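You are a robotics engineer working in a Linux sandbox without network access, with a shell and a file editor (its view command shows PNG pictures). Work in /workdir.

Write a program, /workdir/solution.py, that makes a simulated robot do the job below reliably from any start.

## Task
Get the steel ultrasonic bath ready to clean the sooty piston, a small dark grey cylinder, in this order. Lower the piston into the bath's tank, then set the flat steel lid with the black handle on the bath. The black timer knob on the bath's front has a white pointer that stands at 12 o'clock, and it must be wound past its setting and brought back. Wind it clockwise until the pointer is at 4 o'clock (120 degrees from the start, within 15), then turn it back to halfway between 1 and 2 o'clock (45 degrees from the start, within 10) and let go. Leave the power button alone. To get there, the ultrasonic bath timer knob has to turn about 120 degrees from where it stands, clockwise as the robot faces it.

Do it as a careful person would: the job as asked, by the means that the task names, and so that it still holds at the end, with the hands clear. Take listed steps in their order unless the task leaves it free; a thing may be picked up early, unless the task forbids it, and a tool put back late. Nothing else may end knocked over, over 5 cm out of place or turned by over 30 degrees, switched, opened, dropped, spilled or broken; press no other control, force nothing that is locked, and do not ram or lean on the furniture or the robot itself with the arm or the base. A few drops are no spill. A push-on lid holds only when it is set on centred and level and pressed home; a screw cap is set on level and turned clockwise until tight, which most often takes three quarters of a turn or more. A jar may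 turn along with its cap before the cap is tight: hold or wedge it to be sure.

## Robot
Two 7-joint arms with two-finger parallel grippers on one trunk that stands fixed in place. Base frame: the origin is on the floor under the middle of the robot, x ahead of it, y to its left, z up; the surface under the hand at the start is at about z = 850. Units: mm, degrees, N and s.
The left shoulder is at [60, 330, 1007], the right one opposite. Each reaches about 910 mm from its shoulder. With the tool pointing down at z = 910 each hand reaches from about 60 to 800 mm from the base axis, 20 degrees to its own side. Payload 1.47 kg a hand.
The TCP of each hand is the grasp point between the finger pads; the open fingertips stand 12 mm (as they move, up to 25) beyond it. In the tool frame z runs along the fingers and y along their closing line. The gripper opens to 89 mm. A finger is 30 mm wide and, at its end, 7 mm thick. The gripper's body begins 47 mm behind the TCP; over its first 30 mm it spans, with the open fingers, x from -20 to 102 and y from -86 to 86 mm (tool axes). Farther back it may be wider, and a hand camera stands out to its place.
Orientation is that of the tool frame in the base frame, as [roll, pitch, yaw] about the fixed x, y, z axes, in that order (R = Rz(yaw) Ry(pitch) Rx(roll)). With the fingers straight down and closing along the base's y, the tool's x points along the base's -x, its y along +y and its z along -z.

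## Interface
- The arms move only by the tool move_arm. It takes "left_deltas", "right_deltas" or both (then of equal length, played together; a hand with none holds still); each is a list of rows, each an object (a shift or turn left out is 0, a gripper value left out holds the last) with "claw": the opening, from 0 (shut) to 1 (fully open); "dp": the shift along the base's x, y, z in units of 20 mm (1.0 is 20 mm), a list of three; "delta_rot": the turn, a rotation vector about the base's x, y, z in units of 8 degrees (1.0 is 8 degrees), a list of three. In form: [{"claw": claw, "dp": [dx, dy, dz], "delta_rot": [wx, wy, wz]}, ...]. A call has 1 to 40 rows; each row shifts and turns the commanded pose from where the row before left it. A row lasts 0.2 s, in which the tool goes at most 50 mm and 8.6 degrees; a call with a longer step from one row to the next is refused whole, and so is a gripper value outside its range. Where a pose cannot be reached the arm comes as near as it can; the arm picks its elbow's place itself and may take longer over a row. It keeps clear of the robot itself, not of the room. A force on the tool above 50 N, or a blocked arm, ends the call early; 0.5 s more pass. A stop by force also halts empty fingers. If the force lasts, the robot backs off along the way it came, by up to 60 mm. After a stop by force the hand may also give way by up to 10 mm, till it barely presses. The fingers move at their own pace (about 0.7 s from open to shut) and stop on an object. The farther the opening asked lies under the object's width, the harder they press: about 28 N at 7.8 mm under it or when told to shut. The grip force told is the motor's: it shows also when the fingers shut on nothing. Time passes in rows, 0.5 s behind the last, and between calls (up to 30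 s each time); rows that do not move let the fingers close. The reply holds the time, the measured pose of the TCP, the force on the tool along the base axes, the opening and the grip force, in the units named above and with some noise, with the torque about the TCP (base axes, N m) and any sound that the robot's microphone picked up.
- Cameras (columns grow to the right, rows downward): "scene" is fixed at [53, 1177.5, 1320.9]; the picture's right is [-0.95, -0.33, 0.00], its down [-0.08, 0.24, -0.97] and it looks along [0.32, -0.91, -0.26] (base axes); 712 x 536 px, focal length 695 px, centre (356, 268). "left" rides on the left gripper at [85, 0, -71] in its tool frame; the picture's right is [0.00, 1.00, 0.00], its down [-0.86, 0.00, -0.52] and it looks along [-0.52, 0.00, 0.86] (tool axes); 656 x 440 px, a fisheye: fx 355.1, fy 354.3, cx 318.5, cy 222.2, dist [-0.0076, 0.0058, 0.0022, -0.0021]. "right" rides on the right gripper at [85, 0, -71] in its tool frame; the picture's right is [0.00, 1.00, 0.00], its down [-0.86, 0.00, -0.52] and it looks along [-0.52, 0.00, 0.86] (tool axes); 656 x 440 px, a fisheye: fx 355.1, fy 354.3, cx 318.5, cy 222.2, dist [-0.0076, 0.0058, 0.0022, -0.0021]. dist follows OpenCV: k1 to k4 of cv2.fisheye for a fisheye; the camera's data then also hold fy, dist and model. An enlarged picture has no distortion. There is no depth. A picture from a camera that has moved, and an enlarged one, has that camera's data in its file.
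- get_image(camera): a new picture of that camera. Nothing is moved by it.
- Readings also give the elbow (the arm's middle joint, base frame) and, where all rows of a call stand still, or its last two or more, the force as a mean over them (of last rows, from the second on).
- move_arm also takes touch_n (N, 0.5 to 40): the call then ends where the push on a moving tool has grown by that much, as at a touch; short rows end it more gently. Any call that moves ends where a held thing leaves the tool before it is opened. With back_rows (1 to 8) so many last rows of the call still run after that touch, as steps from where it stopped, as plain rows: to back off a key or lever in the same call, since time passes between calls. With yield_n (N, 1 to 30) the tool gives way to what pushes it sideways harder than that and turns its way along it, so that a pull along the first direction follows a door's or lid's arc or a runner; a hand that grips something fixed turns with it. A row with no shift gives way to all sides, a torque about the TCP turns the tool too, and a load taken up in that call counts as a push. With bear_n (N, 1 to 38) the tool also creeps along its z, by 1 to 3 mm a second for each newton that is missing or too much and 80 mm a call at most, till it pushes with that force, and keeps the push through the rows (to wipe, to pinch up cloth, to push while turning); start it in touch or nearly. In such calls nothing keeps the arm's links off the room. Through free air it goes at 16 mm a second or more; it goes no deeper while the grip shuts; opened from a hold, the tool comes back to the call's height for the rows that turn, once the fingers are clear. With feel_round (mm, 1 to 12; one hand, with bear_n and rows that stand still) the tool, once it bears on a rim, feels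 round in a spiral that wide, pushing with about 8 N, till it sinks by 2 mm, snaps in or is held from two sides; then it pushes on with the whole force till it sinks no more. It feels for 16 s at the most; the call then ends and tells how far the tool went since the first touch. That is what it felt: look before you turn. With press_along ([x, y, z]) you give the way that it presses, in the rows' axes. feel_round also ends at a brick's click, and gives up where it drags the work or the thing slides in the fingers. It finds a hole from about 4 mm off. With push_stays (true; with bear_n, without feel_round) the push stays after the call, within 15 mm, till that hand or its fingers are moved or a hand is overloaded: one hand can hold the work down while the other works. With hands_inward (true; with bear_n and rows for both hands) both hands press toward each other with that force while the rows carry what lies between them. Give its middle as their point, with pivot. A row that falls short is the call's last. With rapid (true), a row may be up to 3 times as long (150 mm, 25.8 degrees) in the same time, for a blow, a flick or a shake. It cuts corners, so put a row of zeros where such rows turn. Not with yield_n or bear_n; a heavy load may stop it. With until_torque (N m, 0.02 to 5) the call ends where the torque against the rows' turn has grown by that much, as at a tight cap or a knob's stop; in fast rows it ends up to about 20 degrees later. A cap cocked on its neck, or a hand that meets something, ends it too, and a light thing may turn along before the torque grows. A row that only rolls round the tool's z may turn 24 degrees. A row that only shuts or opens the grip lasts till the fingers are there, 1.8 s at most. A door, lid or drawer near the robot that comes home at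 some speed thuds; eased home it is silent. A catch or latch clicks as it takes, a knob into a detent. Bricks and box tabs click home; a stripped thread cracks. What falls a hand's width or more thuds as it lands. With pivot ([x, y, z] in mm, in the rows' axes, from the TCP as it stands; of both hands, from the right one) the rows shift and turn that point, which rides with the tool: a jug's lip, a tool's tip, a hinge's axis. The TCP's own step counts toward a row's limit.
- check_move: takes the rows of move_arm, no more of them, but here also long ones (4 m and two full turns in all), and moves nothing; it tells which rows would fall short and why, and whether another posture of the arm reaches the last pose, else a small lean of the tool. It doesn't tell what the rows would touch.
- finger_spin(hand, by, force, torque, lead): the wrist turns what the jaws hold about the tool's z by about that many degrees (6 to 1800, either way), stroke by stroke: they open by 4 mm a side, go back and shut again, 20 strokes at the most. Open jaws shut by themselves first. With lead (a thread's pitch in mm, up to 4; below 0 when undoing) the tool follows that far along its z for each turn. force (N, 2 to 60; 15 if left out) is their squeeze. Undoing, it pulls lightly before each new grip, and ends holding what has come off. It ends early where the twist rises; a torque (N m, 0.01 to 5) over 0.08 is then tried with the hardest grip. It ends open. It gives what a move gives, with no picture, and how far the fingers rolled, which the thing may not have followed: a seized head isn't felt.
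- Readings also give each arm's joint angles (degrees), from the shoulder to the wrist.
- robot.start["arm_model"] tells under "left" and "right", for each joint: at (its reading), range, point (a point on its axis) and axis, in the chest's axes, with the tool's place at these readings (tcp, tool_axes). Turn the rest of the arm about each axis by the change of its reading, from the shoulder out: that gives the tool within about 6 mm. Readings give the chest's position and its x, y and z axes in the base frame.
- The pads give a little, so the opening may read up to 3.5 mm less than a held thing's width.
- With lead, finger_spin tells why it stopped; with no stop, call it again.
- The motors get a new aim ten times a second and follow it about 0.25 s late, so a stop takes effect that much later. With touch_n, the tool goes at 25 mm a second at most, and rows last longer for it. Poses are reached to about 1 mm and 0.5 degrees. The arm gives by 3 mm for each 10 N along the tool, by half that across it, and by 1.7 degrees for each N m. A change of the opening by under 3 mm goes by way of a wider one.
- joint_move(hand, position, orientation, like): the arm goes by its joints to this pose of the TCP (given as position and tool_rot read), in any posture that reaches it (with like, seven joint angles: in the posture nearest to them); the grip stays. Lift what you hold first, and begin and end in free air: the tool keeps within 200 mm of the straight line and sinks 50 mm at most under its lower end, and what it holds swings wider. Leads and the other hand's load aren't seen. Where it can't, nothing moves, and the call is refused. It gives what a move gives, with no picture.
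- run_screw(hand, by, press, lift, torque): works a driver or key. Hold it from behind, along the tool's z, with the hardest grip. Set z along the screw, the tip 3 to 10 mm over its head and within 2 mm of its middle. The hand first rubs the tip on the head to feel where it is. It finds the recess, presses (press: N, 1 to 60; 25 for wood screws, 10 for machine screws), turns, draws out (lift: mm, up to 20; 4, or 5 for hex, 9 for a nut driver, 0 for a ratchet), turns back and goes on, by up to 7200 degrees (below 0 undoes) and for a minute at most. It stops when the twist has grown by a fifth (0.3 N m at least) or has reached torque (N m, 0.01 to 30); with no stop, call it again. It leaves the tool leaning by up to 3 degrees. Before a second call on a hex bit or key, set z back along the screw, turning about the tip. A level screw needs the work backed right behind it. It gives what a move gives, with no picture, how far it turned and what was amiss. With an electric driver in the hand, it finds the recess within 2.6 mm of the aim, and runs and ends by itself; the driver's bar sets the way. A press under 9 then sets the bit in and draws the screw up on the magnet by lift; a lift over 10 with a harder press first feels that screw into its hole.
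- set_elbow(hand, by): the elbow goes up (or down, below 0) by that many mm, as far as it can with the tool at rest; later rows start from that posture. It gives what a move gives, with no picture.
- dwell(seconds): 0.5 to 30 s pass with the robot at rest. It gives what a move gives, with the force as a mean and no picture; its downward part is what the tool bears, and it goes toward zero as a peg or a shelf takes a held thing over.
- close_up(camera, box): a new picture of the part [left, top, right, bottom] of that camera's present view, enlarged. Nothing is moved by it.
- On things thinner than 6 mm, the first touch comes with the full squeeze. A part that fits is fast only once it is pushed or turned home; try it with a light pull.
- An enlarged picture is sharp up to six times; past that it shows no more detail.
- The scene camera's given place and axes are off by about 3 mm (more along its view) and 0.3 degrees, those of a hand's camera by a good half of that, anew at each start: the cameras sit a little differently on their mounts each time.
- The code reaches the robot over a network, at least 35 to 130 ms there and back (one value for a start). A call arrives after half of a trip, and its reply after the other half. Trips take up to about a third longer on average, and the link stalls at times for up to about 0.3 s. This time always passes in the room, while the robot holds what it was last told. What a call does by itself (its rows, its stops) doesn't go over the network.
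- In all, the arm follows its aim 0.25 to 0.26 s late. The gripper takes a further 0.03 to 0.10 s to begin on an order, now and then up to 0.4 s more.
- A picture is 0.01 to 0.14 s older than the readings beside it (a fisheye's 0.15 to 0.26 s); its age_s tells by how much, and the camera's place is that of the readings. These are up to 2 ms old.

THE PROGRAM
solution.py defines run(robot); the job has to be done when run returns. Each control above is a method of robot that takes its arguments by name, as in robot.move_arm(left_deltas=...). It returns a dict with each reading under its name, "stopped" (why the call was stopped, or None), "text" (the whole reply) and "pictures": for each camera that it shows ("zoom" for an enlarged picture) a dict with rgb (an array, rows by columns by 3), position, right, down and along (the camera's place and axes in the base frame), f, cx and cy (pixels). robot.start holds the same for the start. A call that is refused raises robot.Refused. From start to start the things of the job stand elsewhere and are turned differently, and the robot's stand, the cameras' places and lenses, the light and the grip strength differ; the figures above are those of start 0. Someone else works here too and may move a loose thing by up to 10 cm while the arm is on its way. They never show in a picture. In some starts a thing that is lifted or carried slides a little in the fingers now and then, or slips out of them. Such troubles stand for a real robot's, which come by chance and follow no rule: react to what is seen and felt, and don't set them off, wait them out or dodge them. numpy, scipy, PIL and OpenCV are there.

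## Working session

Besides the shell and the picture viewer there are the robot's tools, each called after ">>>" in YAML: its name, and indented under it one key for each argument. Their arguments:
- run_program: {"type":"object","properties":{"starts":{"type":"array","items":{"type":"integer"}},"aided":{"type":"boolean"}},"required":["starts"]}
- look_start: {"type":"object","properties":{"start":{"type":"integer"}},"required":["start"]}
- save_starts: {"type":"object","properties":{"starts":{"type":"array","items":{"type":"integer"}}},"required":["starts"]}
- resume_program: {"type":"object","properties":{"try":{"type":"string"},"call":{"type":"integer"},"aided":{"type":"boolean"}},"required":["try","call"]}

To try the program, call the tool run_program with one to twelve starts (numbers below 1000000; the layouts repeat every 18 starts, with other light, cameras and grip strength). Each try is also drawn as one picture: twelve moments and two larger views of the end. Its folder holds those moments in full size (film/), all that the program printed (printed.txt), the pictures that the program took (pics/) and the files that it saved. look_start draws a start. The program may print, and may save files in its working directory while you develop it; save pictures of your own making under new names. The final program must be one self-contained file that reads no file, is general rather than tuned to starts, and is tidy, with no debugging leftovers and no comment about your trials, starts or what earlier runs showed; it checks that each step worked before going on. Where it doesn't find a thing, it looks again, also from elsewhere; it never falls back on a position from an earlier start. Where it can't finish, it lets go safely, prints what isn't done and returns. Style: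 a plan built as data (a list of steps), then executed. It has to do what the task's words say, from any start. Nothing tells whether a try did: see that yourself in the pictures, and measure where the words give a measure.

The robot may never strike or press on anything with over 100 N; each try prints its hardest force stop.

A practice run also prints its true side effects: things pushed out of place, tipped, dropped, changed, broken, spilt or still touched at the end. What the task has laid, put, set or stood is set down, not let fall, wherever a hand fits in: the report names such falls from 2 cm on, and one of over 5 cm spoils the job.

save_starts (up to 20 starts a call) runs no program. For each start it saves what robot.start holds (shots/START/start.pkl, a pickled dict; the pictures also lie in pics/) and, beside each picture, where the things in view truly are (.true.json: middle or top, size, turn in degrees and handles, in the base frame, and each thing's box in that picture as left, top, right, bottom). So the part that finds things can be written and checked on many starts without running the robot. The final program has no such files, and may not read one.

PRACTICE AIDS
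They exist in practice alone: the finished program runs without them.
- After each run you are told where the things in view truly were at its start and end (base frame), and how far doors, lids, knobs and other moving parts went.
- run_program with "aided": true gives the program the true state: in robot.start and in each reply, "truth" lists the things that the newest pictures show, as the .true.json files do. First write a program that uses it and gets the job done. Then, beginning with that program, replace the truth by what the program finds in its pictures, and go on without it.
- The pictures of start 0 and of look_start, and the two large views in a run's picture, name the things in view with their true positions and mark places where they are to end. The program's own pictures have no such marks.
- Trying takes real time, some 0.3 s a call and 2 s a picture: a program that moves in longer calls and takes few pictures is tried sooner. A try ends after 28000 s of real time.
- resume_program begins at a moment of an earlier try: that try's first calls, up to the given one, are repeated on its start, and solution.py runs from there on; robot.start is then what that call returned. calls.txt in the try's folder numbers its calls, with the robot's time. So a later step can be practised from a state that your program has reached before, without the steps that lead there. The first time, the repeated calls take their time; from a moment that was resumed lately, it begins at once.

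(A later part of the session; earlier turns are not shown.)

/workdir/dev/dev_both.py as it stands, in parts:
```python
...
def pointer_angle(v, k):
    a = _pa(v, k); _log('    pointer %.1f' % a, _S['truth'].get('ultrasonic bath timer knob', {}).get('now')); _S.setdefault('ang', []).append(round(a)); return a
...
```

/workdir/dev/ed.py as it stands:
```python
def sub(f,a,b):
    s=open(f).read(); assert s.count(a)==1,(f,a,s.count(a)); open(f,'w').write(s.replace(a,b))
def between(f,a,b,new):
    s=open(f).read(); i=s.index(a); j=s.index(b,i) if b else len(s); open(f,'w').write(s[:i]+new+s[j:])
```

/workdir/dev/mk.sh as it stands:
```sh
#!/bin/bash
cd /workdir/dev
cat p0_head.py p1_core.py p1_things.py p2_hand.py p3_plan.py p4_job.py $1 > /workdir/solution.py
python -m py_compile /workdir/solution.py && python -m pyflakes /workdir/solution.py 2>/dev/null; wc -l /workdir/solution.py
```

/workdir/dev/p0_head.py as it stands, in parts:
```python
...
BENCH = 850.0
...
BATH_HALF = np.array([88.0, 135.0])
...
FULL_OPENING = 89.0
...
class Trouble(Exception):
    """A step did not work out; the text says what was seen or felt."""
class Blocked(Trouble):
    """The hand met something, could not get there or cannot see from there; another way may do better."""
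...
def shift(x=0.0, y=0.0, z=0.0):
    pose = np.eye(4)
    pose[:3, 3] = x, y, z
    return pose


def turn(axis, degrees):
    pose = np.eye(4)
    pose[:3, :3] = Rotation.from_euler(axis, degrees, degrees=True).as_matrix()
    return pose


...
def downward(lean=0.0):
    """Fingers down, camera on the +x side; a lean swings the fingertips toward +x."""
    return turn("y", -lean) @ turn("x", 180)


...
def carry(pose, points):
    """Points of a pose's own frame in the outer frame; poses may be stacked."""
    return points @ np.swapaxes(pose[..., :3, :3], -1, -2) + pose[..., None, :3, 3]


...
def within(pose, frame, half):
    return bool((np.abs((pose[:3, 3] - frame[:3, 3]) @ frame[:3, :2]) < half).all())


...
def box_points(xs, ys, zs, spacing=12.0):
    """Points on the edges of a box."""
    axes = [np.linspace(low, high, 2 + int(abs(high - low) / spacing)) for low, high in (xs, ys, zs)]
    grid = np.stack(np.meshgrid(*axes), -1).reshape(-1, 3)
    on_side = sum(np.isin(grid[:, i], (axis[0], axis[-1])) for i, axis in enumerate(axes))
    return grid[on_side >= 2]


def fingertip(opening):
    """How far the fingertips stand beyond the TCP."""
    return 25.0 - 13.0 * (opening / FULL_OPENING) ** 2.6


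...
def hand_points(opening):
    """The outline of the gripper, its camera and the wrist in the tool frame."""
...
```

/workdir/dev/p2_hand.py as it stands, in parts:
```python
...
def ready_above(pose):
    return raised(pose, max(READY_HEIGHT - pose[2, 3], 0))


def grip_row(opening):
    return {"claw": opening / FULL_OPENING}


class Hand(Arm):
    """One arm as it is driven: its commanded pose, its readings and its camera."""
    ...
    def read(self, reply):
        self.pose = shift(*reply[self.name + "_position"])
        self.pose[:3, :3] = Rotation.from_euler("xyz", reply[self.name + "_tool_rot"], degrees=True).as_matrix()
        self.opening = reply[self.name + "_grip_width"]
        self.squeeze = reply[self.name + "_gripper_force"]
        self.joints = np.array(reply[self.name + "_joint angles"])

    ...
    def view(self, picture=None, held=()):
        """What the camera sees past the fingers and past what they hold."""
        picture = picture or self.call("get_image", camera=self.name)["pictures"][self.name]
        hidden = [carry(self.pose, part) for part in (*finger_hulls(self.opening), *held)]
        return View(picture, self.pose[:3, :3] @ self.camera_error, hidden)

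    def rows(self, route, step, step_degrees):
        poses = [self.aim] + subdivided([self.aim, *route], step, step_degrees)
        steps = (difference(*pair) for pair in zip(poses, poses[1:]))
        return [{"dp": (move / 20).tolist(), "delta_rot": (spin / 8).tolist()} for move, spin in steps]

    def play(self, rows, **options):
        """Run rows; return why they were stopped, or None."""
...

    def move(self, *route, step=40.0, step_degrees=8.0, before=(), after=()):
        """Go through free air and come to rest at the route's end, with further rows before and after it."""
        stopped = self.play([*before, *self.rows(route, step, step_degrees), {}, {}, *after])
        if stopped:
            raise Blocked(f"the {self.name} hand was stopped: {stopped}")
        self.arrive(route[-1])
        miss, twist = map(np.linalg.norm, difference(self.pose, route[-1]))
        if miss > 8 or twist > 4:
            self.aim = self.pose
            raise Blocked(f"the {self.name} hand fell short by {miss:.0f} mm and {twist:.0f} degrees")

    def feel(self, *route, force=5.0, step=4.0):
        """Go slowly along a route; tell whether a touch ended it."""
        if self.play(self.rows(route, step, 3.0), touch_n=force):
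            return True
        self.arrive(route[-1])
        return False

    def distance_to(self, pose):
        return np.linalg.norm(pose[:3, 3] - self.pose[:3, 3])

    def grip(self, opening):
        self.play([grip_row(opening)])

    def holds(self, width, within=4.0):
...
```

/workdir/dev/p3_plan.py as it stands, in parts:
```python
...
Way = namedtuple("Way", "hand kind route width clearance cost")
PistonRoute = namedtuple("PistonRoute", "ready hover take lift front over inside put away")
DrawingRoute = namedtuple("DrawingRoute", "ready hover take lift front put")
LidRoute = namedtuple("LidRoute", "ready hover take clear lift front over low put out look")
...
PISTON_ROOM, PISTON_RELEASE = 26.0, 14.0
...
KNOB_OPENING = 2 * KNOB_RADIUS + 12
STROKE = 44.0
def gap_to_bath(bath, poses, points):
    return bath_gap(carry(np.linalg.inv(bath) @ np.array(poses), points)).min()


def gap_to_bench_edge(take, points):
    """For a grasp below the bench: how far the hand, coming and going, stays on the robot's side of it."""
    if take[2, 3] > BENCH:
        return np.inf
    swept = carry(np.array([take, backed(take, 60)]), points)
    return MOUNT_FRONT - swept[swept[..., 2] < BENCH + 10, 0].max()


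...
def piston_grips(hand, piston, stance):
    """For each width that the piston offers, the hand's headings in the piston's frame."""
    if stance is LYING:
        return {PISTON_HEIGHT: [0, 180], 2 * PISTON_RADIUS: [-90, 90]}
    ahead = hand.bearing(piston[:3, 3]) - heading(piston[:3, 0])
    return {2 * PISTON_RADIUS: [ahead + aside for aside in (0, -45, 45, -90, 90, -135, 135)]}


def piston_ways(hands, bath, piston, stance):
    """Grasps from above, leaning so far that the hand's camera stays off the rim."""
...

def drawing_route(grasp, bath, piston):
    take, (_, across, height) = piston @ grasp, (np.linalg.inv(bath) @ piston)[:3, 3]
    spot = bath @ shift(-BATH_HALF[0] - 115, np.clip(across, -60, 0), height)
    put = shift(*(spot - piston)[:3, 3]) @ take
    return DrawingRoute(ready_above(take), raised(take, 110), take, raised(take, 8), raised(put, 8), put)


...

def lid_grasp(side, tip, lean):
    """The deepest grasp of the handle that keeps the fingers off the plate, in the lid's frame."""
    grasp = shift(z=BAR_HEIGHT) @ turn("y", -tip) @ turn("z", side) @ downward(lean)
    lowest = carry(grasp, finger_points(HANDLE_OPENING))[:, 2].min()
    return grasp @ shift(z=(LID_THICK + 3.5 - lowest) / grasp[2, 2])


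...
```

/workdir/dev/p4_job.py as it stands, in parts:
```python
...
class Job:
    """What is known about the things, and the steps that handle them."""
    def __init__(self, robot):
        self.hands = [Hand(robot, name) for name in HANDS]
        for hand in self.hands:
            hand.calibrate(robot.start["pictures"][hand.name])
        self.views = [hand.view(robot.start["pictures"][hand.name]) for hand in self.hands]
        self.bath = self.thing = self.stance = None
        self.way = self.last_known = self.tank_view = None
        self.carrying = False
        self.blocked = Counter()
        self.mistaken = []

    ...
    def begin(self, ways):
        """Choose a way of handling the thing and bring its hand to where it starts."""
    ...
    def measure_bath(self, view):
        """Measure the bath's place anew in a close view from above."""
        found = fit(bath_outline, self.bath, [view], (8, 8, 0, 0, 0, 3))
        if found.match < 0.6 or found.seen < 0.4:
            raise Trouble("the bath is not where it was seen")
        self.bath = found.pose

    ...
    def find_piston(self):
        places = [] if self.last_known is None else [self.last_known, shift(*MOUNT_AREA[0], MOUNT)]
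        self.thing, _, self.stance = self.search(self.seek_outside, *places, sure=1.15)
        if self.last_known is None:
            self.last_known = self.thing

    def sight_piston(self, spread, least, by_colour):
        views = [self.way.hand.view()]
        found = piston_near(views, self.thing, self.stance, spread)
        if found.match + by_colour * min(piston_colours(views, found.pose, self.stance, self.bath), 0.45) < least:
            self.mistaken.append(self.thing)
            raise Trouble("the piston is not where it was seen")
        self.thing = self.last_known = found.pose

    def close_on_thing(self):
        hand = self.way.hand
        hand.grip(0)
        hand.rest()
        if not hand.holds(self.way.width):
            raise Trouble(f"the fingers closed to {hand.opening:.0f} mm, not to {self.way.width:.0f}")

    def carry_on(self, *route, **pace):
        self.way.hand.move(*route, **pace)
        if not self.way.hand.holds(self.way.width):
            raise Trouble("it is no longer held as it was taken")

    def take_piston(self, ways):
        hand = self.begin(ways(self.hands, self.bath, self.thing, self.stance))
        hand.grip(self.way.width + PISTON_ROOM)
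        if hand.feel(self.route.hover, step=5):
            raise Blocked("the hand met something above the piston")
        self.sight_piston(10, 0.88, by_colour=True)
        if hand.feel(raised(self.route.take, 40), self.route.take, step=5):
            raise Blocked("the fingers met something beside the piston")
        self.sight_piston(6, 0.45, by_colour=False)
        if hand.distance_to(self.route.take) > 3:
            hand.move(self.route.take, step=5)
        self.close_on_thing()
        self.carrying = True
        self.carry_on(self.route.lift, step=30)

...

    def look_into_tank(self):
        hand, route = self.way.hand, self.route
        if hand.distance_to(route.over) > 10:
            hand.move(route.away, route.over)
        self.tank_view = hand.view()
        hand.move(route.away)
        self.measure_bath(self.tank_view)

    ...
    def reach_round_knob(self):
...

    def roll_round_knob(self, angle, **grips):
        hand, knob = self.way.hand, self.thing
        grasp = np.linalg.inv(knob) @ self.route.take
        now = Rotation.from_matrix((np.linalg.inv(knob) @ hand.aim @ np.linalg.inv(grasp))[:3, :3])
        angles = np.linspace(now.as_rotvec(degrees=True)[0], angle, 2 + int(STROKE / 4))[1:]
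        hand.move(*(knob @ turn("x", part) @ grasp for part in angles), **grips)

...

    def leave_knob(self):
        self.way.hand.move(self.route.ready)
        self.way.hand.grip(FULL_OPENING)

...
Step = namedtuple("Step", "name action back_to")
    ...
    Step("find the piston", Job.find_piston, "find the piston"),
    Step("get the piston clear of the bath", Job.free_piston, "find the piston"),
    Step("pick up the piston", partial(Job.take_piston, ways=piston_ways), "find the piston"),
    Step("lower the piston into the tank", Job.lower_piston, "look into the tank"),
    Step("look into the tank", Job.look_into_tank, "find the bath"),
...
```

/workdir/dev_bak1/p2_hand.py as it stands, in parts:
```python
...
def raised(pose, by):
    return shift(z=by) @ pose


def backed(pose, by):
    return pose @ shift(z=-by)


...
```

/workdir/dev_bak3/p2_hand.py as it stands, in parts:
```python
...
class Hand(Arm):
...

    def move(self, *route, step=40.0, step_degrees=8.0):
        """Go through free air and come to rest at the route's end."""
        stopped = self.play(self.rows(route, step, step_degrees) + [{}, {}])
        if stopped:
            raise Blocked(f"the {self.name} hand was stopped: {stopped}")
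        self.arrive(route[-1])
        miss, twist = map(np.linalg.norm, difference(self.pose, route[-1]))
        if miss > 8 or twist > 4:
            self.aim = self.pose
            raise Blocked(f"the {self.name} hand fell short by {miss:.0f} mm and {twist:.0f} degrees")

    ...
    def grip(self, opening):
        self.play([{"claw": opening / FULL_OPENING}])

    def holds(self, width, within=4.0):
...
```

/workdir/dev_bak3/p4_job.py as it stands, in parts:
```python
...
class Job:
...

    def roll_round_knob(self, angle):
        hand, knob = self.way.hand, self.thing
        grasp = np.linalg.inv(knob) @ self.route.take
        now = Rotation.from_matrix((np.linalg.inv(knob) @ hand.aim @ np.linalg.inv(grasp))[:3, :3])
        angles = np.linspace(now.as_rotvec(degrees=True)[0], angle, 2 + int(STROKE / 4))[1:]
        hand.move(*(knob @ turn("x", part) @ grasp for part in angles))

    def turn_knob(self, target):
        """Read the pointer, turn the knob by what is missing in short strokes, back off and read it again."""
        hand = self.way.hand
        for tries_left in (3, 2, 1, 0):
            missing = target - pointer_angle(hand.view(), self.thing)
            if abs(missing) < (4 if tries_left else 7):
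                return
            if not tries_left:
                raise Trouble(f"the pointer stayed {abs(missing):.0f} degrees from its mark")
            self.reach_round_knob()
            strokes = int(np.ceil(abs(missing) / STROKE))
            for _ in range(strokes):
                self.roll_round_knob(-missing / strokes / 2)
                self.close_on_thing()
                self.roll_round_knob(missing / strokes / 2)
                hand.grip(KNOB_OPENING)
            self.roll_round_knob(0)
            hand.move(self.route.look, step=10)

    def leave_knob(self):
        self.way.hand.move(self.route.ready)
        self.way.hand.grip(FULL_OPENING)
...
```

```bash
cd /workdir/dev && python - <<'EOF'
from ed import *
# undo the one-call stroke
sub('p2_hand.py', '''    def move(self, *route, step=40.0, step_degrees=8.0, before=(), after=()):
        """Go through free air and come to rest at the route's end, with further rows before and after it."""
        stopped = self.play([*before, *self.rows(route, step, step_degrees), {}, {}, *after])
''', '''    def move(self, *route, step=40.0, step_degrees=8.0):
        """Go through free air and come to rest at the route's end."""
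        stopped = self.play(self.rows(route, step, step_degrees) + [{}, {}])
''')
sub('p2_hand.py', '''        self.play([grip_row(opening)])
''', '''        self.play([{"claw": opening / FULL_OPENING}])
''')
sub('p2_hand.py', '''def grip_row(opening):
    return {"claw": opening / FULL_OPENING}


''', '')
sub('p4_job.py', 'def roll_round_knob(self, angle, **grips):', 'def roll_round_knob(self, angle):')
s = open('p4_job.py').read()
a = s.index('        hand.move(*(knob @ turn("x", part) @ grasp for part in angles), **grips)')
b = s.index('    def leave_knob')
s = s[:a] + '''        hand.move(*(knob @ turn("x", part) @ grasp for part in angles))

    def stroke_knob(self, angle):
        hand = self.way.hand
        self.reach_round_knob()
        self.roll_round_knob(-angle / 2)
        self.close_on_thing()
        self.roll_round_knob(angle / 2)
        hand.grip(KNOB_OPENING)
        self.roll_round_knob(0)
        hand.move(self.route.look, step=10)

    def turn_knob(self, target):
        """Turn in short strokes and read the pointer after each, since a detent may draw the freed knob on."""
        for strokes_left in range(6, -1, -1):
            missing = target - pointer_angle(self.way.hand.view(), self.thing)
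            if abs(missing) < (4 if strokes_left else 7):
                return
            if not strokes_left:
                raise Trouble(f"the pointer stayed {abs(missing):.0f} degrees from its mark")
            self.stroke_knob(np.clip(missing, -STROKE, STROKE))

''' + s[b:]

a = s.index('    def take_piston(self, ways):')
b = s.index('    def look_into_tank')
s = s[:a] + '''    def take_piston(self):
        hand = self.way.hand
        hand.grip(self.way.width + PISTON_ROOM)
        if hand.feel(self.route.hover, step=5):
            raise Blocked("the hand met something above the piston")
        self.sight_piston(10, 0.88, by_colour=True)
        if hand.feel(raised(self.route.take, 40), self.route.take, step=5):
            raise Blocked("the fingers met something beside the piston")
        self.sight_piston(6, 0.45, by_colour=False)
        if hand.distance_to(self.route.take) > 3:
            hand.move(self.route.take, step=5)
        self.close_on_thing()
        self.carrying = True
        self.carry_on(self.route.lift, step=30)

    def set_piston_down(self, approach, put):
        """Lower the piston till it rests where it is meant to, and let go."""
        hand = self.way.hand
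        touched = hand.feel(*approach, step=5) or hand.feel(put, raised(put, -10), force=3, step=1.5)
        if not touched or hand.distance_to(put) > 18:
            raise Blocked("the piston did not come to rest where it should")
        hand.grip(self.way.width + PISTON_RELEASE)
        self.carrying, self.last_known = False, hand.pose @ np.linalg.inv(self.route.take) @ self.thing

    def move_piston(self):
        """Take the piston, set it down in the open and find it there."""
        self.begin(moving_ways(self.hands, self.bath, self.thing, self.stance, self.first_place))
        self.take_piston()
        hand, route = self.way.hand, self.route
        hand.feel(route.front, step=5)
        below = raised(hand.aim, route.put[2, 3] - hand.aim[2, 3])
        self.set_piston_down([raised(below, 8)], below)
        hand.move(ready_above(hand.aim))
        hand.grip(FULL_OPENING)
        self.views = []
        self.find_piston()

    def reach_for_piston(self):
        """Bring a hand over the piston; where none can take it from there into the tank, move it first."""
        try:
            self.begin(piston_ways(self.hands, self.bath, self.thing, self.stance))
        except Trouble:
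            self.mistaken.append(self.thing)
            self.move_piston()
            self.begin(piston_ways(self.hands, self.bath, self.thing, self.stance))

    def lower_piston(self):
        hand, route = self.way.hand, self.route
        self.carry_on(route.front, route.over, step=30)
        piston = box_points((-25, 25), (-25, 25), (-30, 25))
        self.measure_bath(hand.view(held=[carry(np.linalg.inv(route.take) @ self.thing, piston)]))
        route = self.route
        self.set_piston_down([route.over, route.inside, backed(route.put, 8)], route.put)
        hand.move(backed(hand.aim, 40), route.over, step=15)
        hand.grip(FULL_OPENING)

''' + s[b:]
open('p4_job.py', 'w').write(s)
sub('p4_job.py', '''            self.last_known = self.thing

''', '''            self.last_known = self.first_place = self.thing

''')
sub('p4_job.py', 'self.way = self.last_known = self.tank_view = None', 'self.way = self.first_place = self.last_known = self.tank_view = None')
sub('p4_job.py', '''    Step("get the piston clear of the bath", Job.free_piston, "find the piston"),
    Step("pick up the piston", partial(Job.take_piston, ways=piston_ways), "find the piston"),
''', '''    Step("reach for the piston", Job.reach_for_piston, "find the piston"),
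    Step("pick up the piston", Job.take_piston, "find the piston"),
''')
s = open('p3_plan.py').read()
a = s.index('def drawing_route'); b = s.index('def lid_grasp')
s = s[:a] + '''def moving_route(grasp, spot, rise, bath, piston):
    take = piston @ grasp
    put = shift(*(spot - piston)[:3, 3]) @ take
    lift = raised(take, put[2, 3] + rise - take[2, 3])
    return MovingRoute(ready_above(take), raised(take, 110), take, lift, raised(put, rise), put)


def moving_ways(hands, bath, piston, stance, first_place):
    """Grasps for drawing the piston low from the bath's wall, or else for carrying it back to its first place."""
    spot, rise = first_place, 200
    if within(piston, bath, BATH_HALF + 100):
        spot, rise = bath @ shift(-BATH_HALF[0] - 115, np.clip((np.linalg.inv(bath) @ piston)[1, 3], -60, 0)), 8
    spot, ways = shift(*spot[:2, 3], BENCH + stance.height / 2), []
    for hand, lean in product(hands, (0, 15, 25, 35, 45)):
        for width, yaws in piston_grips(hand, piston, stance).items():
            points = hand_points(width + PISTON_ROOM)
            for number, yaw in enumerate(yaws):
                grasp = turn("z", yaw) @ downward(lean) @ shift(z=6 - fingertip(width))
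                route = partial(moving_route, grasp, spot, rise)
                poses = route(bath, piston)
                gap = gap_to_bath(bath, [poses.take, poses.hover, poses.put], points) / 1.5
                ways.append(Way(hand, ("moving", width, number), route, width,
                                clearance=min(gap, gap_to_bench_edge(poses.take, points)),
                                cost=(lean if piston[2, 3] > BENCH else -lean) / 200))
    return ways


''' + s[b:]
s = s.replace('DrawingRoute = namedtuple("DrawingRoute"', 'MovingRoute = namedtuple("MovingRoute"')
open('p3_plan.py', 'w').write(s)
EOF
./mk.sh; cat dev_wall.py | head -40
```

```text
1345 /workdir/solution.py

# dev: first set the piston down by the bath's wall, to practise the drawing step
def _wall_route(grasp, bath, piston):
    take = piston @ grasp
    spot = bath @ placed(-BATH_HALF[0] - 30, 25, piston[2, 3] - bath[2, 3], 0)
    put = spot @ downward(45) @ shift(z=6 - fingertip(40))
    return DrawingRoute(ready_above(take), raised(take, 75), take, raised(take, 110), raised(put, 110), put)
def _wall_ways(hands, bath, piston, stance):
    return [Way(h, ('wall', 0), partial(_wall_route, turn('z', h.bearing(piston[:3, 3]) - heading(piston[:, 0])) @ downward(45) @ shift(z=6 - fingertip(40))), 40, 10, 0) for h in hands]
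def _to_wall(job):
    job.take_piston(_wall_ways); h, r = job.way.hand, job.route
    h.move(r.front); h.move(raised(r.put, 10)); h.feel(raised(r.put, -5), force=3, step=1.5); h.grip(60); job.carrying = False
    h.move(backed(h.aim, 50)); h.move(ready_above(r.put)); h.grip(89); job.views = []; job.last_known = shift(*h.pose[:2, 3], 850); job.find_piston()
PLAN.insert(2, _wrap(Step('to the wall', _to_wall, 'find the piston')))
PLAN[:] = PLAN[:[s.name for s in PLAN].index('find the lid')]
```

```bash
cd /workdir; ls; ls dev; cat dev/mk.sh; wc -l dev/p*.py solution.py
```

```text
__pycache__
dev
dev_bak1
dev_bak2
dev_bak3
mont.py
pics
runs
shots
solution.py
start0
summ.py
base.py
dev_both.py
dev_drift.py
dev_kn2.py
dev_kn3.py
dev_knob.py
dev_mount.py
dev_plate.py
dev_short.py
dev_tail.py
dev_wall.py
dv.py
e1.py
e2.py
e3.py
e4.py
e5.py
e6.py
e7.py
e8.py
e9.py
ed.py
lib.py
m1.py
m2.py
m3.py
mk.sh
p0_head.py
p1_core.py
p1_things.py
p2_hand.py
p3_plan.py
p4_job.py
t1.py
t10.py
t11.py
t12.py
t13.py
t14.py
t15.py
t16.py
t17.py
t18.py
t19.py
t2.py
t20.py
t21.py
t22.py
t23.py
t24.py
t25.py
t26.py
t27.py
t3.py
t4.py
t5.py
t6.py
t7.py
t8.py
t9.py
t_edge.py
t_kin.py
t_klog.py
t_knobpics.py
t_kpose.py
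t_moved.py
t_off.py
t_pics.py
t_plan.py
t_tank.py
#!/bin/bash
cd /workdir/dev
cat p0_head.py p1_core.py p1_things.py p2_hand.py p3_plan.py p4_job.py $1 > /workdir/solution.py
python -m py_compile /workdir/solution.py && python -m pyflakes /workdir/solution.py 2>/dev/null; wc -l /workdir/solution.py
   246 dev/p0_head.py
   131 dev/p1_core.py
   258 dev/p1_things.py
   143 dev/p2_hand.py
   173 dev/p3_plan.py
   394 dev/p4_job.py
  1345 solution.py
  2690 total
```

```bash
cd /workdir/dev; cat p0_head.py p1_core.py
```

```text
"""Ready the ultrasonic bath: piston into the tank, lid on, timer wound and brought back.

Lengths are in mm and angles in degrees. A pose is a 4 x 4 matrix in the base frame.
"""
from collections import Counter, namedtuple
from functools import partial
from itertools import product

import cv2
import numpy as np
from scipy import ndimage
from scipy.spatial.transform import Rotation

BENCH = 850.0

# The blank plate that the robot's arms stand on, below the bench's edge; what rolls off the bench may land on it.
MOUNT, MOUNT_FRONT = 740.0, 165.0

# The bath's frame: origin in the middle of the rim, x from the front to the back, z up.
BATH_HEIGHT = 180.0
BATH_HALF = np.array([88.0, 135.0])
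TANK_HALF = np.array([60.0, 107.0])
TANK_DEPTH = 120.0
KNOB_AT = np.array([-88.0, -34.0, -148.0])
KNOB_RADIUS, KNOB_LENGTH = 11.0, 16.0
DISPLAY_AT, DISPLAY_HALF = np.array([-89.0, 47.0, -148.5]), np.array([14.0, 30.0])
BUTTON_AT = np.array([-91.0, -95.0, -154.0])

# The lid's frame: origin in the middle of its underside, y along the handle.
LID_HALF = np.array([84.0, 131.0])
LID_THICK = 3.0
BAR_HEIGHT, BAR_WIDTH = 25.0, 8.0

# The piston's frame: origin in its middle, z up; when it lies on its side, y is along its axis.
PISTON_RADIUS, PISTON_HEIGHT = 20.0, 47.0

FULL_OPENING = 89.0
ELBOW_STRAIGHT = 22.0
HANDS = ("left", "right")


class Trouble(Exception):
    """A step did not work out; the text says what was seen or felt."""


class Blocked(Trouble):
    """The hand met something, could not get there or cannot see from there; another way may do better."""


# ---------------------------------------------------------------- geometry

def shift(x=0.0, y=0.0, z=0.0):
    pose = np.eye(4)
    pose[:3, 3] = x, y, z
    return pose


def turn(axis, degrees):
    pose = np.eye(4)
    pose[:3, :3] = Rotation.from_euler(axis, degrees, degrees=True).as_matrix()
    return pose


def placed(x, y, z, yaw):
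    return shift(x, y, z) @ turn("z", yaw)


def downward(lean=0.0):
    """Fingers down, camera on the +x side; a lean swings the fingertips toward +x."""
    return turn("y", -lean) @ turn("x", 180)


def raised(pose, by):
    return shift(z=by) @ pose


def backed(pose, by):
    return pose @ shift(z=-by)


def carry(pose, points):
    """Points of a pose's own frame in the outer frame; poses may be stacked."""
    return points @ np.swapaxes(pose[..., :3, :3], -1, -2) + pose[..., None, :3, 3]


def heading(vector):
    return float(np.degrees(np.arctan2(vector[1], vector[0])))


def apart(pose, other):
    """The level distance between two poses."""
    return float(np.linalg.norm(pose[:2, 3] - other[:2, 3]))


def within(pose, frame, half):
    return bool((np.abs((pose[:3, 3] - frame[:3, 3]) @ frame[:3, :2]) < half).all())


def wrapped(angle, period=360.0):
    return (angle + period / 2) % period - period / 2


def difference(start, end):
    """The shift and the rotation vector that take one pose to another."""
    spin = Rotation.from_matrix(end[:3, :3] @ start[:3, :3].T).as_rotvec(degrees=True)
    return end[:3, 3] - start[:3, 3], spin


def subdivided(route, step, step_degrees):
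    """The poses along a route, after its first, in steps no longer than those given."""
    poses = []
    for start, end in zip(route, route[1:]):
        move, spin = difference(start, end)
        count = int(np.ceil(max(np.linalg.norm(move) / step, np.linalg.norm(spin) / step_degrees, 1e-6)))
        for part in np.arange(1, count + 1) / count:
            pose = shift(*(start[:3, 3] + part * move))
            pose[:3, :3] = Rotation.from_rotvec(part * spin, degrees=True).as_matrix() @ start[:3, :3]
            poses.append(pose)
    return poses


def box_points(xs, ys, zs, spacing=12.0):
    """Points on the edges of a box."""
    axes = [np.linspace(low, high, 2 + int(abs(high - low) / spacing)) for low, high in (xs, ys, zs)]
    grid = np.stack(np.meshgrid(*axes), -1).reshape(-1, 3)
    on_side = sum(np.isin(grid[:, i], (axis[0], axis[-1])) for i, axis in enumerate(axes))
    return grid[on_side >= 2]


def fingertip(opening):
    """How far the fingertips stand beyond the TCP."""
    return 25.0 - 13.0 * (opening / FULL_OPENING) ** 2.6


def finger_points(opening):
    tip, half = fingertip(opening), opening / 2
    one = np.vstack([box_points((-15.5, 15.5), (half, half + 7), (tip - 10, tip)),
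                     box_points((-10, 10), (half, half + 14), (tip - 55, tip - 10))])
    return np.vstack([one, one * (1, -1, 1)])


def hand_points(opening):
    """The outline of the gripper, its camera and the wrist in the tool frame."""
    knuckle, back = 54 + 0.39 * opening, -38 - 0.3 * opening
    return np.vstack([
        finger_points(opening),
        box_points((-8, 8), (-knuckle, knuckle), (back - 10, back + 5)),
        box_points((-22, 22), (-51, 51), (-70, -47)),
        box_points((-29, 29), (-51, 51), (-120, -85)),
        box_points((-38, 38), (-48, 48), (-250, -135), 30),
        box_points((-53, -30), (-16, 16), (-116, -80), 5),
        carry(shift(85, 0, -71) @ turn("y", -31), box_points((-13, 13), (-14, 14), (-26, 0))),
    ])


def bath_gap(points):
    """The distance from points in the bath's frame to the bath's walls, rim and knob."""
    side, up = np.abs(points[..., :2]), points[..., 2]
    outside = np.linalg.norm(np.maximum(side - BATH_HALF, 0), axis=-1) + np.minimum((side - BATH_HALF).max(-1), 0)
    across = np.maximum(outside, (TANK_HALF - side).min(-1))
    to_knob = np.linalg.norm(points - KNOB_AT + (KNOB_LENGTH / 2, 0, 0), axis=-1) - KNOB_RADIUS - 3
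    return np.minimum(np.where((up > 0) & (across > 0), np.hypot(up, across), np.maximum(up, across)), to_knob)


# ---------------------------------------------------------------- kinematics

class Arm:
    """One arm's joints, for judging routes before they are driven."""

    def __init__(self, start, name):
        model = start["arm_model"][name]
        chest = np.array(start["chest axes"])
        origin = np.array(start["chest position"])
        self.at = np.array(model["at"])
        self.low, self.high = np.array(model["range"]).T
        self.low[3] = ELBOW_STRAIGHT
        self.points = np.array(model["point"]) @ chest + origin
        self.axes = np.array(model["axis"]) @ chest
        self.axes /= np.linalg.norm(self.axes, axis=1, keepdims=True)
        self.tool = shift(*(np.array(model["tcp"]) @ chest + origin))
        self.tool[:3, :3] = Rotation.from_matrix((np.array(model["tool_axes"]) @ chest).T).as_matrix()
        self.shoulder = self.points[0]

    def bearing(self, point):
        return heading(point[:2] - self.shoulder[:2])

    def forward(self, joints):
        """Tool poses and Jacobians (metres, radians) for a stack of joint angles."""
        chain = np.tile(np.eye(4), (len(joints), 1, 1))
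        points, axes = [], []
        for point, axis, change in zip(self.points, self.axes, (joints - self.at).T):
            points.append(chain[:, :3, :3] @ point + chain[:, :3, 3])
            axes.append(chain[:, :3, :3] @ axis)
            link = np.tile(np.eye(4), (len(joints), 1, 1))
            link[:, :3, :3] = Rotation.from_rotvec(np.outer(change, axis), degrees=True).as_matrix()
            link[:, :3, 3] = point - link[:, :3, :3] @ point
            chain = chain @ link
        tool = chain @ self.tool
        points, axes = np.stack(points, 1), np.stack(axes, 1)
        linear = np.cross(axes, tool[:, None, :3, 3] - points) / 1000
        return tool, np.concatenate([linear, axes], 2).transpose(0, 2, 1)

    def solve(self, joints, targets, rounds):
        """Damped least squares from the joints given, easing off the joints' limits."""
        for left in range(rounds, -1, -1):
            tool, jacobian = self.forward(joints)
            spin = Rotation.from_matrix(targets[:, :3, :3] @ tool[:, :3, :3].transpose(0, 2, 1)).as_rotvec()
            error = np.hstack([(targets[:, :3, 3] - tool[:, :3, 3]) / 1000, spin])
            if not left:
                return joints, np.linalg.norm(error * (1000, 1000, 1000, 300, 300, 300), axis=1)
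            inverse = jacobian.transpose(0, 2, 1) @ np.linalg.inv(
                jacobian @ jacobian.transpose(0, 2, 1) + 1e-4 * np.eye(6))
            ease = 0.2 * (np.maximum(self.low + 35 - joints, 0) - np.maximum(joints - self.high + 35, 0))
            wish = np.radians(ease)[..., None] * (left > 1)
            step = np.degrees(wish + inverse @ (error[..., None] - jacobian @ wish))[..., 0]
            step /= np.maximum(np.abs(step).max(1, keepdims=True) / 15, 1)
            joints = np.clip(joints + step, self.low, self.high)

    def postures(self, poses, swing):
        """Elbow-up joint angles for each pose, the elbow swung aside by about the angle given."""
        bearings = [self.bearing(pose[:3, 3] - 150 * pose[:3, 2]) for pose in poses]
        joints = np.tile([0.0, -10, 0, 95, 0, 80, 0], (len(poses), 1))
        joints[:, 0] = (np.array(bearings) + swing) * np.sign(self.axes[0, 2])
        joints[:, 2] = -swing * np.sign(self.axes[0, 2])
        joints[:, 1] -= abs(swing) / 3
        tools, _ = self.forward(joints)
        own = tools[:, :3, :3].transpose(0, 2, 1) @ poses[:, :3, :3]
        roll = np.degrees(np.arctan2(own[:, 1, 0] - own[:, 0, 1], own[:, 0, 0] + own[:, 1, 1]))
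        joints[:, 6] = np.clip(roll * np.sign(self.axes[6] @ self.tool[:3, 2]), -160, 160)
        return self.solve(joints, poses, 25)[0]

    def follow(self, routes):
        """For each route: the best joints to begin it with, and the least margin to a joint's limit on it."""
        paths = [[route[0]] + subdivided(route, 50, 15) for route in routes]
        length = max(map(len, paths))
        paths = np.array([path + path[-1:] * (length - len(path)) for path in paths])
        swings = (0, -60, 60)
        first = np.vstack([self.postures(paths[:, 0], swing) for swing in swings])
        joints, margin = first, np.full(len(first), np.inf)
        for targets in np.tile(paths, (len(swings), 1, 1, 1)).transpose(1, 0, 2, 3):
            joints, miss = self.solve(joints, targets, 4)
            room = np.minimum(joints - self.low, self.high - joints).min(1)
            margin = np.minimum(margin, np.where(miss < 2, room, -miss))
        margin, first = margin.reshape(len(swings), -1), first.reshape(len(swings), -1, 7)
        best, each = (np.minimum(margin, 25) - np.abs(swings)[:, None] / 20).argmax(0), np.arange(len(routes))
        return first[best, each], margin[best, each]


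# ---------------------------------------------------------------- measuring edges in pictures

TONES = np.array([[1 / 3, 1 / 3, 1 / 3], [1.6, 0, -1.6], [-0.8, 1.6, -0.8]], np.float32)
LIGHT = 0
TRIALS = np.random.default_rng(0).uniform(-1, 1, (2500, 6)) * (np.arange(2500) > 0)[:, None]

Fit = namedtuple("Fit", "pose match seen")


class View:
    """A picture as log brightness and two log colour ratios, with its camera. Hidden parts read NaN."""

    def __init__(self, picture, offset=0.0, hidden=()):
        self.position = picture["position"] + offset
        self.axes = np.array([picture[key] for key in ("right", "down", "along")])
        self.focal = np.array([picture["f"], picture.get("fy", picture["f"])])
        self.centre = np.array([picture["cx"], picture["cy"]]) - 0.5
        self.fisheye = picture["dist"] if picture.get("model") == "fisheye" else None
        self.tones = np.log(cv2.GaussianBlur(picture["rgb"].astype(np.float32), (0, 0), 0.7) + 12) @ TONES.T
        mask = np.zeros(self.tones.shape[:2], np.uint8)
        for points in hidden:
            pixels = np.clip(self.pixels(points), -5000, 5000).astype(np.int32)
            cv2.fillConvexPoly(mask, cv2.convexHull(pixels), 1)
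        self.tones[cv2.dilate(mask, np.ones((5, 5))) > 0] = np.nan

    def pixels(self, points):
        local = (points - self.position) @ self.axes.T
        if self.fisheye is None:
            return self.centre + self.focal * local[..., :2] / np.maximum(local[..., 2:], 1e-3)
        aside = np.linalg.norm(local[..., :2], axis=-1, keepdims=True) + 1e-9
        angle = np.minimum(np.arctan2(aside, local[..., 2:]), 1.4)
        bent = angle * np.polyval([*self.fisheye[::-1], 1], angle ** 2)
        return self.centre + self.focal * local[..., :2] / aside * bent

    def at(self, pixels):
        grid = pixels.astype(np.float32).reshape(-1, pixels.shape[-2], 2)
        tones = cv2.remap(self.tones, grid, None, cv2.INTER_LINEAR, borderValue=(np.nan,) * 3)
        return tones.reshape(*pixels.shape[:-1], 3)

    def sample(self, points):
        return self.at(self.pixels(points))

    def eye(self, pose):
        """The camera's place in a thing's own frame."""
        return (self.position - pose[:3, 3]) @ pose[:3, :3]


def pieces(curve, count):
    """A curve, given as a function on 0..1, as short pieces of five points each."""
    return curve(((np.arange(count)[:, None] + np.linspace(0.1, 0.9, 5)) / count)[..., None])


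def line(start, end, count):
    return pieces(lambda part: (1 - part) * np.array(start) + part * np.array(end), count)


def arc(radius, height, count, first=0.0, last=360.0):
    def curve(part):
        angle = np.radians(first + part * (last - first))
        return np.concatenate([radius * np.cos(angle), radius * np.sin(angle), np.full_like(angle, height)], -1)
    return pieces(curve, count)


def rectangle(half, height, length, corner=4.0):
    x, y = half
    sides = [line((x, corner - y, 0), (x, y - corner, 0), max(round(2 * y / length), 1)),
             line((corner - x, y, 0), (x - corner, y, 0), max(round(2 * x / length), 1))]
    return np.vstack(sides + [side * (-1, -1, 1) for side in sides]) + (0, 0, height)


def nudged(pose, change):
    """A pose shifted along and turned about its own axes."""
    step = shift(*change[:3])
    step[:3, :3] = Rotation.from_rotvec(change[3:], degrees=True).as_matrix()
    return pose @ step


def edge_normals(view, edges):
    pixels = view.pixels(edges)
    along = np.gradient(pixels, axis=1)
    return pixels, along[..., ::-1] * (1, -1) / (np.linalg.norm(along, axis=-1, keepdims=True) + 1e-9)


def edge_strength(view, edges, reach):
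    """For each piece, how clear an edge (0 to 1) lies at each whole pixel within reach beside it."""
    pixels, normals = edge_normals(view, edges)
    offsets = np.arange(-reach - 1, reach + 2)[:, None]
    profile = view.at(pixels[:, :, None] + normals[:, :, None] * offsets).mean(1)
    contrast = np.linalg.norm(profile[:, 2:] - profile[:, :-2], axis=-1)
    return contrast / (contrast + 0.2)


def fit(outline, pose, views, spread, rounds=6):
    """Shift and turn a pose, within about the spread, till its outline lies on the pictures' edges."""
    spread = np.array(spread, float)
    for _ in range(rounds):
        trials, total = TRIALS * spread, np.zeros(len(TRIALS))
        for view in views:
            edges = outline(view.eye(pose))
            pixels, normals = edge_normals(view, carry(pose, edges))
            moved = view.pixels(carry(np.array([nudged(pose, unit) for unit in np.eye(6)]), edges[:, 2]))
            slope = ((moved - pixels[:, 2]) * normals[:, 2]).sum(-1)
            inside = np.isfinite(view.at(pixels)).all((1, 2))
            if not inside.any():
                continue
            offsets = (trials @ slope[:, inside]).T
            reach = min(int(np.abs(offsets).max()) + 3, 150)
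            strength = np.nan_to_num(edge_strength(view, carry(pose, edges[inside]), reach), nan=0.15)
            strength = ndimage.gaussian_filter1d(strength, max(offsets.std() / 5, 0.5), axis=1)
            rows = np.broadcast_to(np.arange(len(offsets))[:, None], offsets.shape)
            grid = np.stack([offsets + reach, rows], -1).astype(np.float32)
            total += cv2.remap(strength, grid, None, cv2.INTER_LINEAR).sum(0)
        total -= 0.1 * (TRIALS ** 2).sum(1)
        pose = nudged(pose, trials[np.argsort(-total)[:5]].mean(0))
        spread *= 0.55
    return judge(outline, pose, views)


def judge(outline, pose, views):
    """How far edges on the outline stand out from their surroundings, and how much of it is in sight."""
    gains, shares = [np.zeros(0)], []
    for view in views:
        strength = edge_strength(view, carry(pose, outline(view.eye(pose))), 7)
        on = strength[:, 6:9].max(1)
        beside = np.nan_to_num(np.median(strength[:, [0, 1, 2, -3, -2, -1]], axis=1), nan=0.2)
        gains.append((on - beside)[np.isfinite(on)])
        shares.append(np.isfinite(on).mean())
    gains = np.concatenate(gains)
    return Fit(pose, np.minimum(gains, 0.35).sum() / 0.35 / max(len(gains), 1), max(shares))
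```

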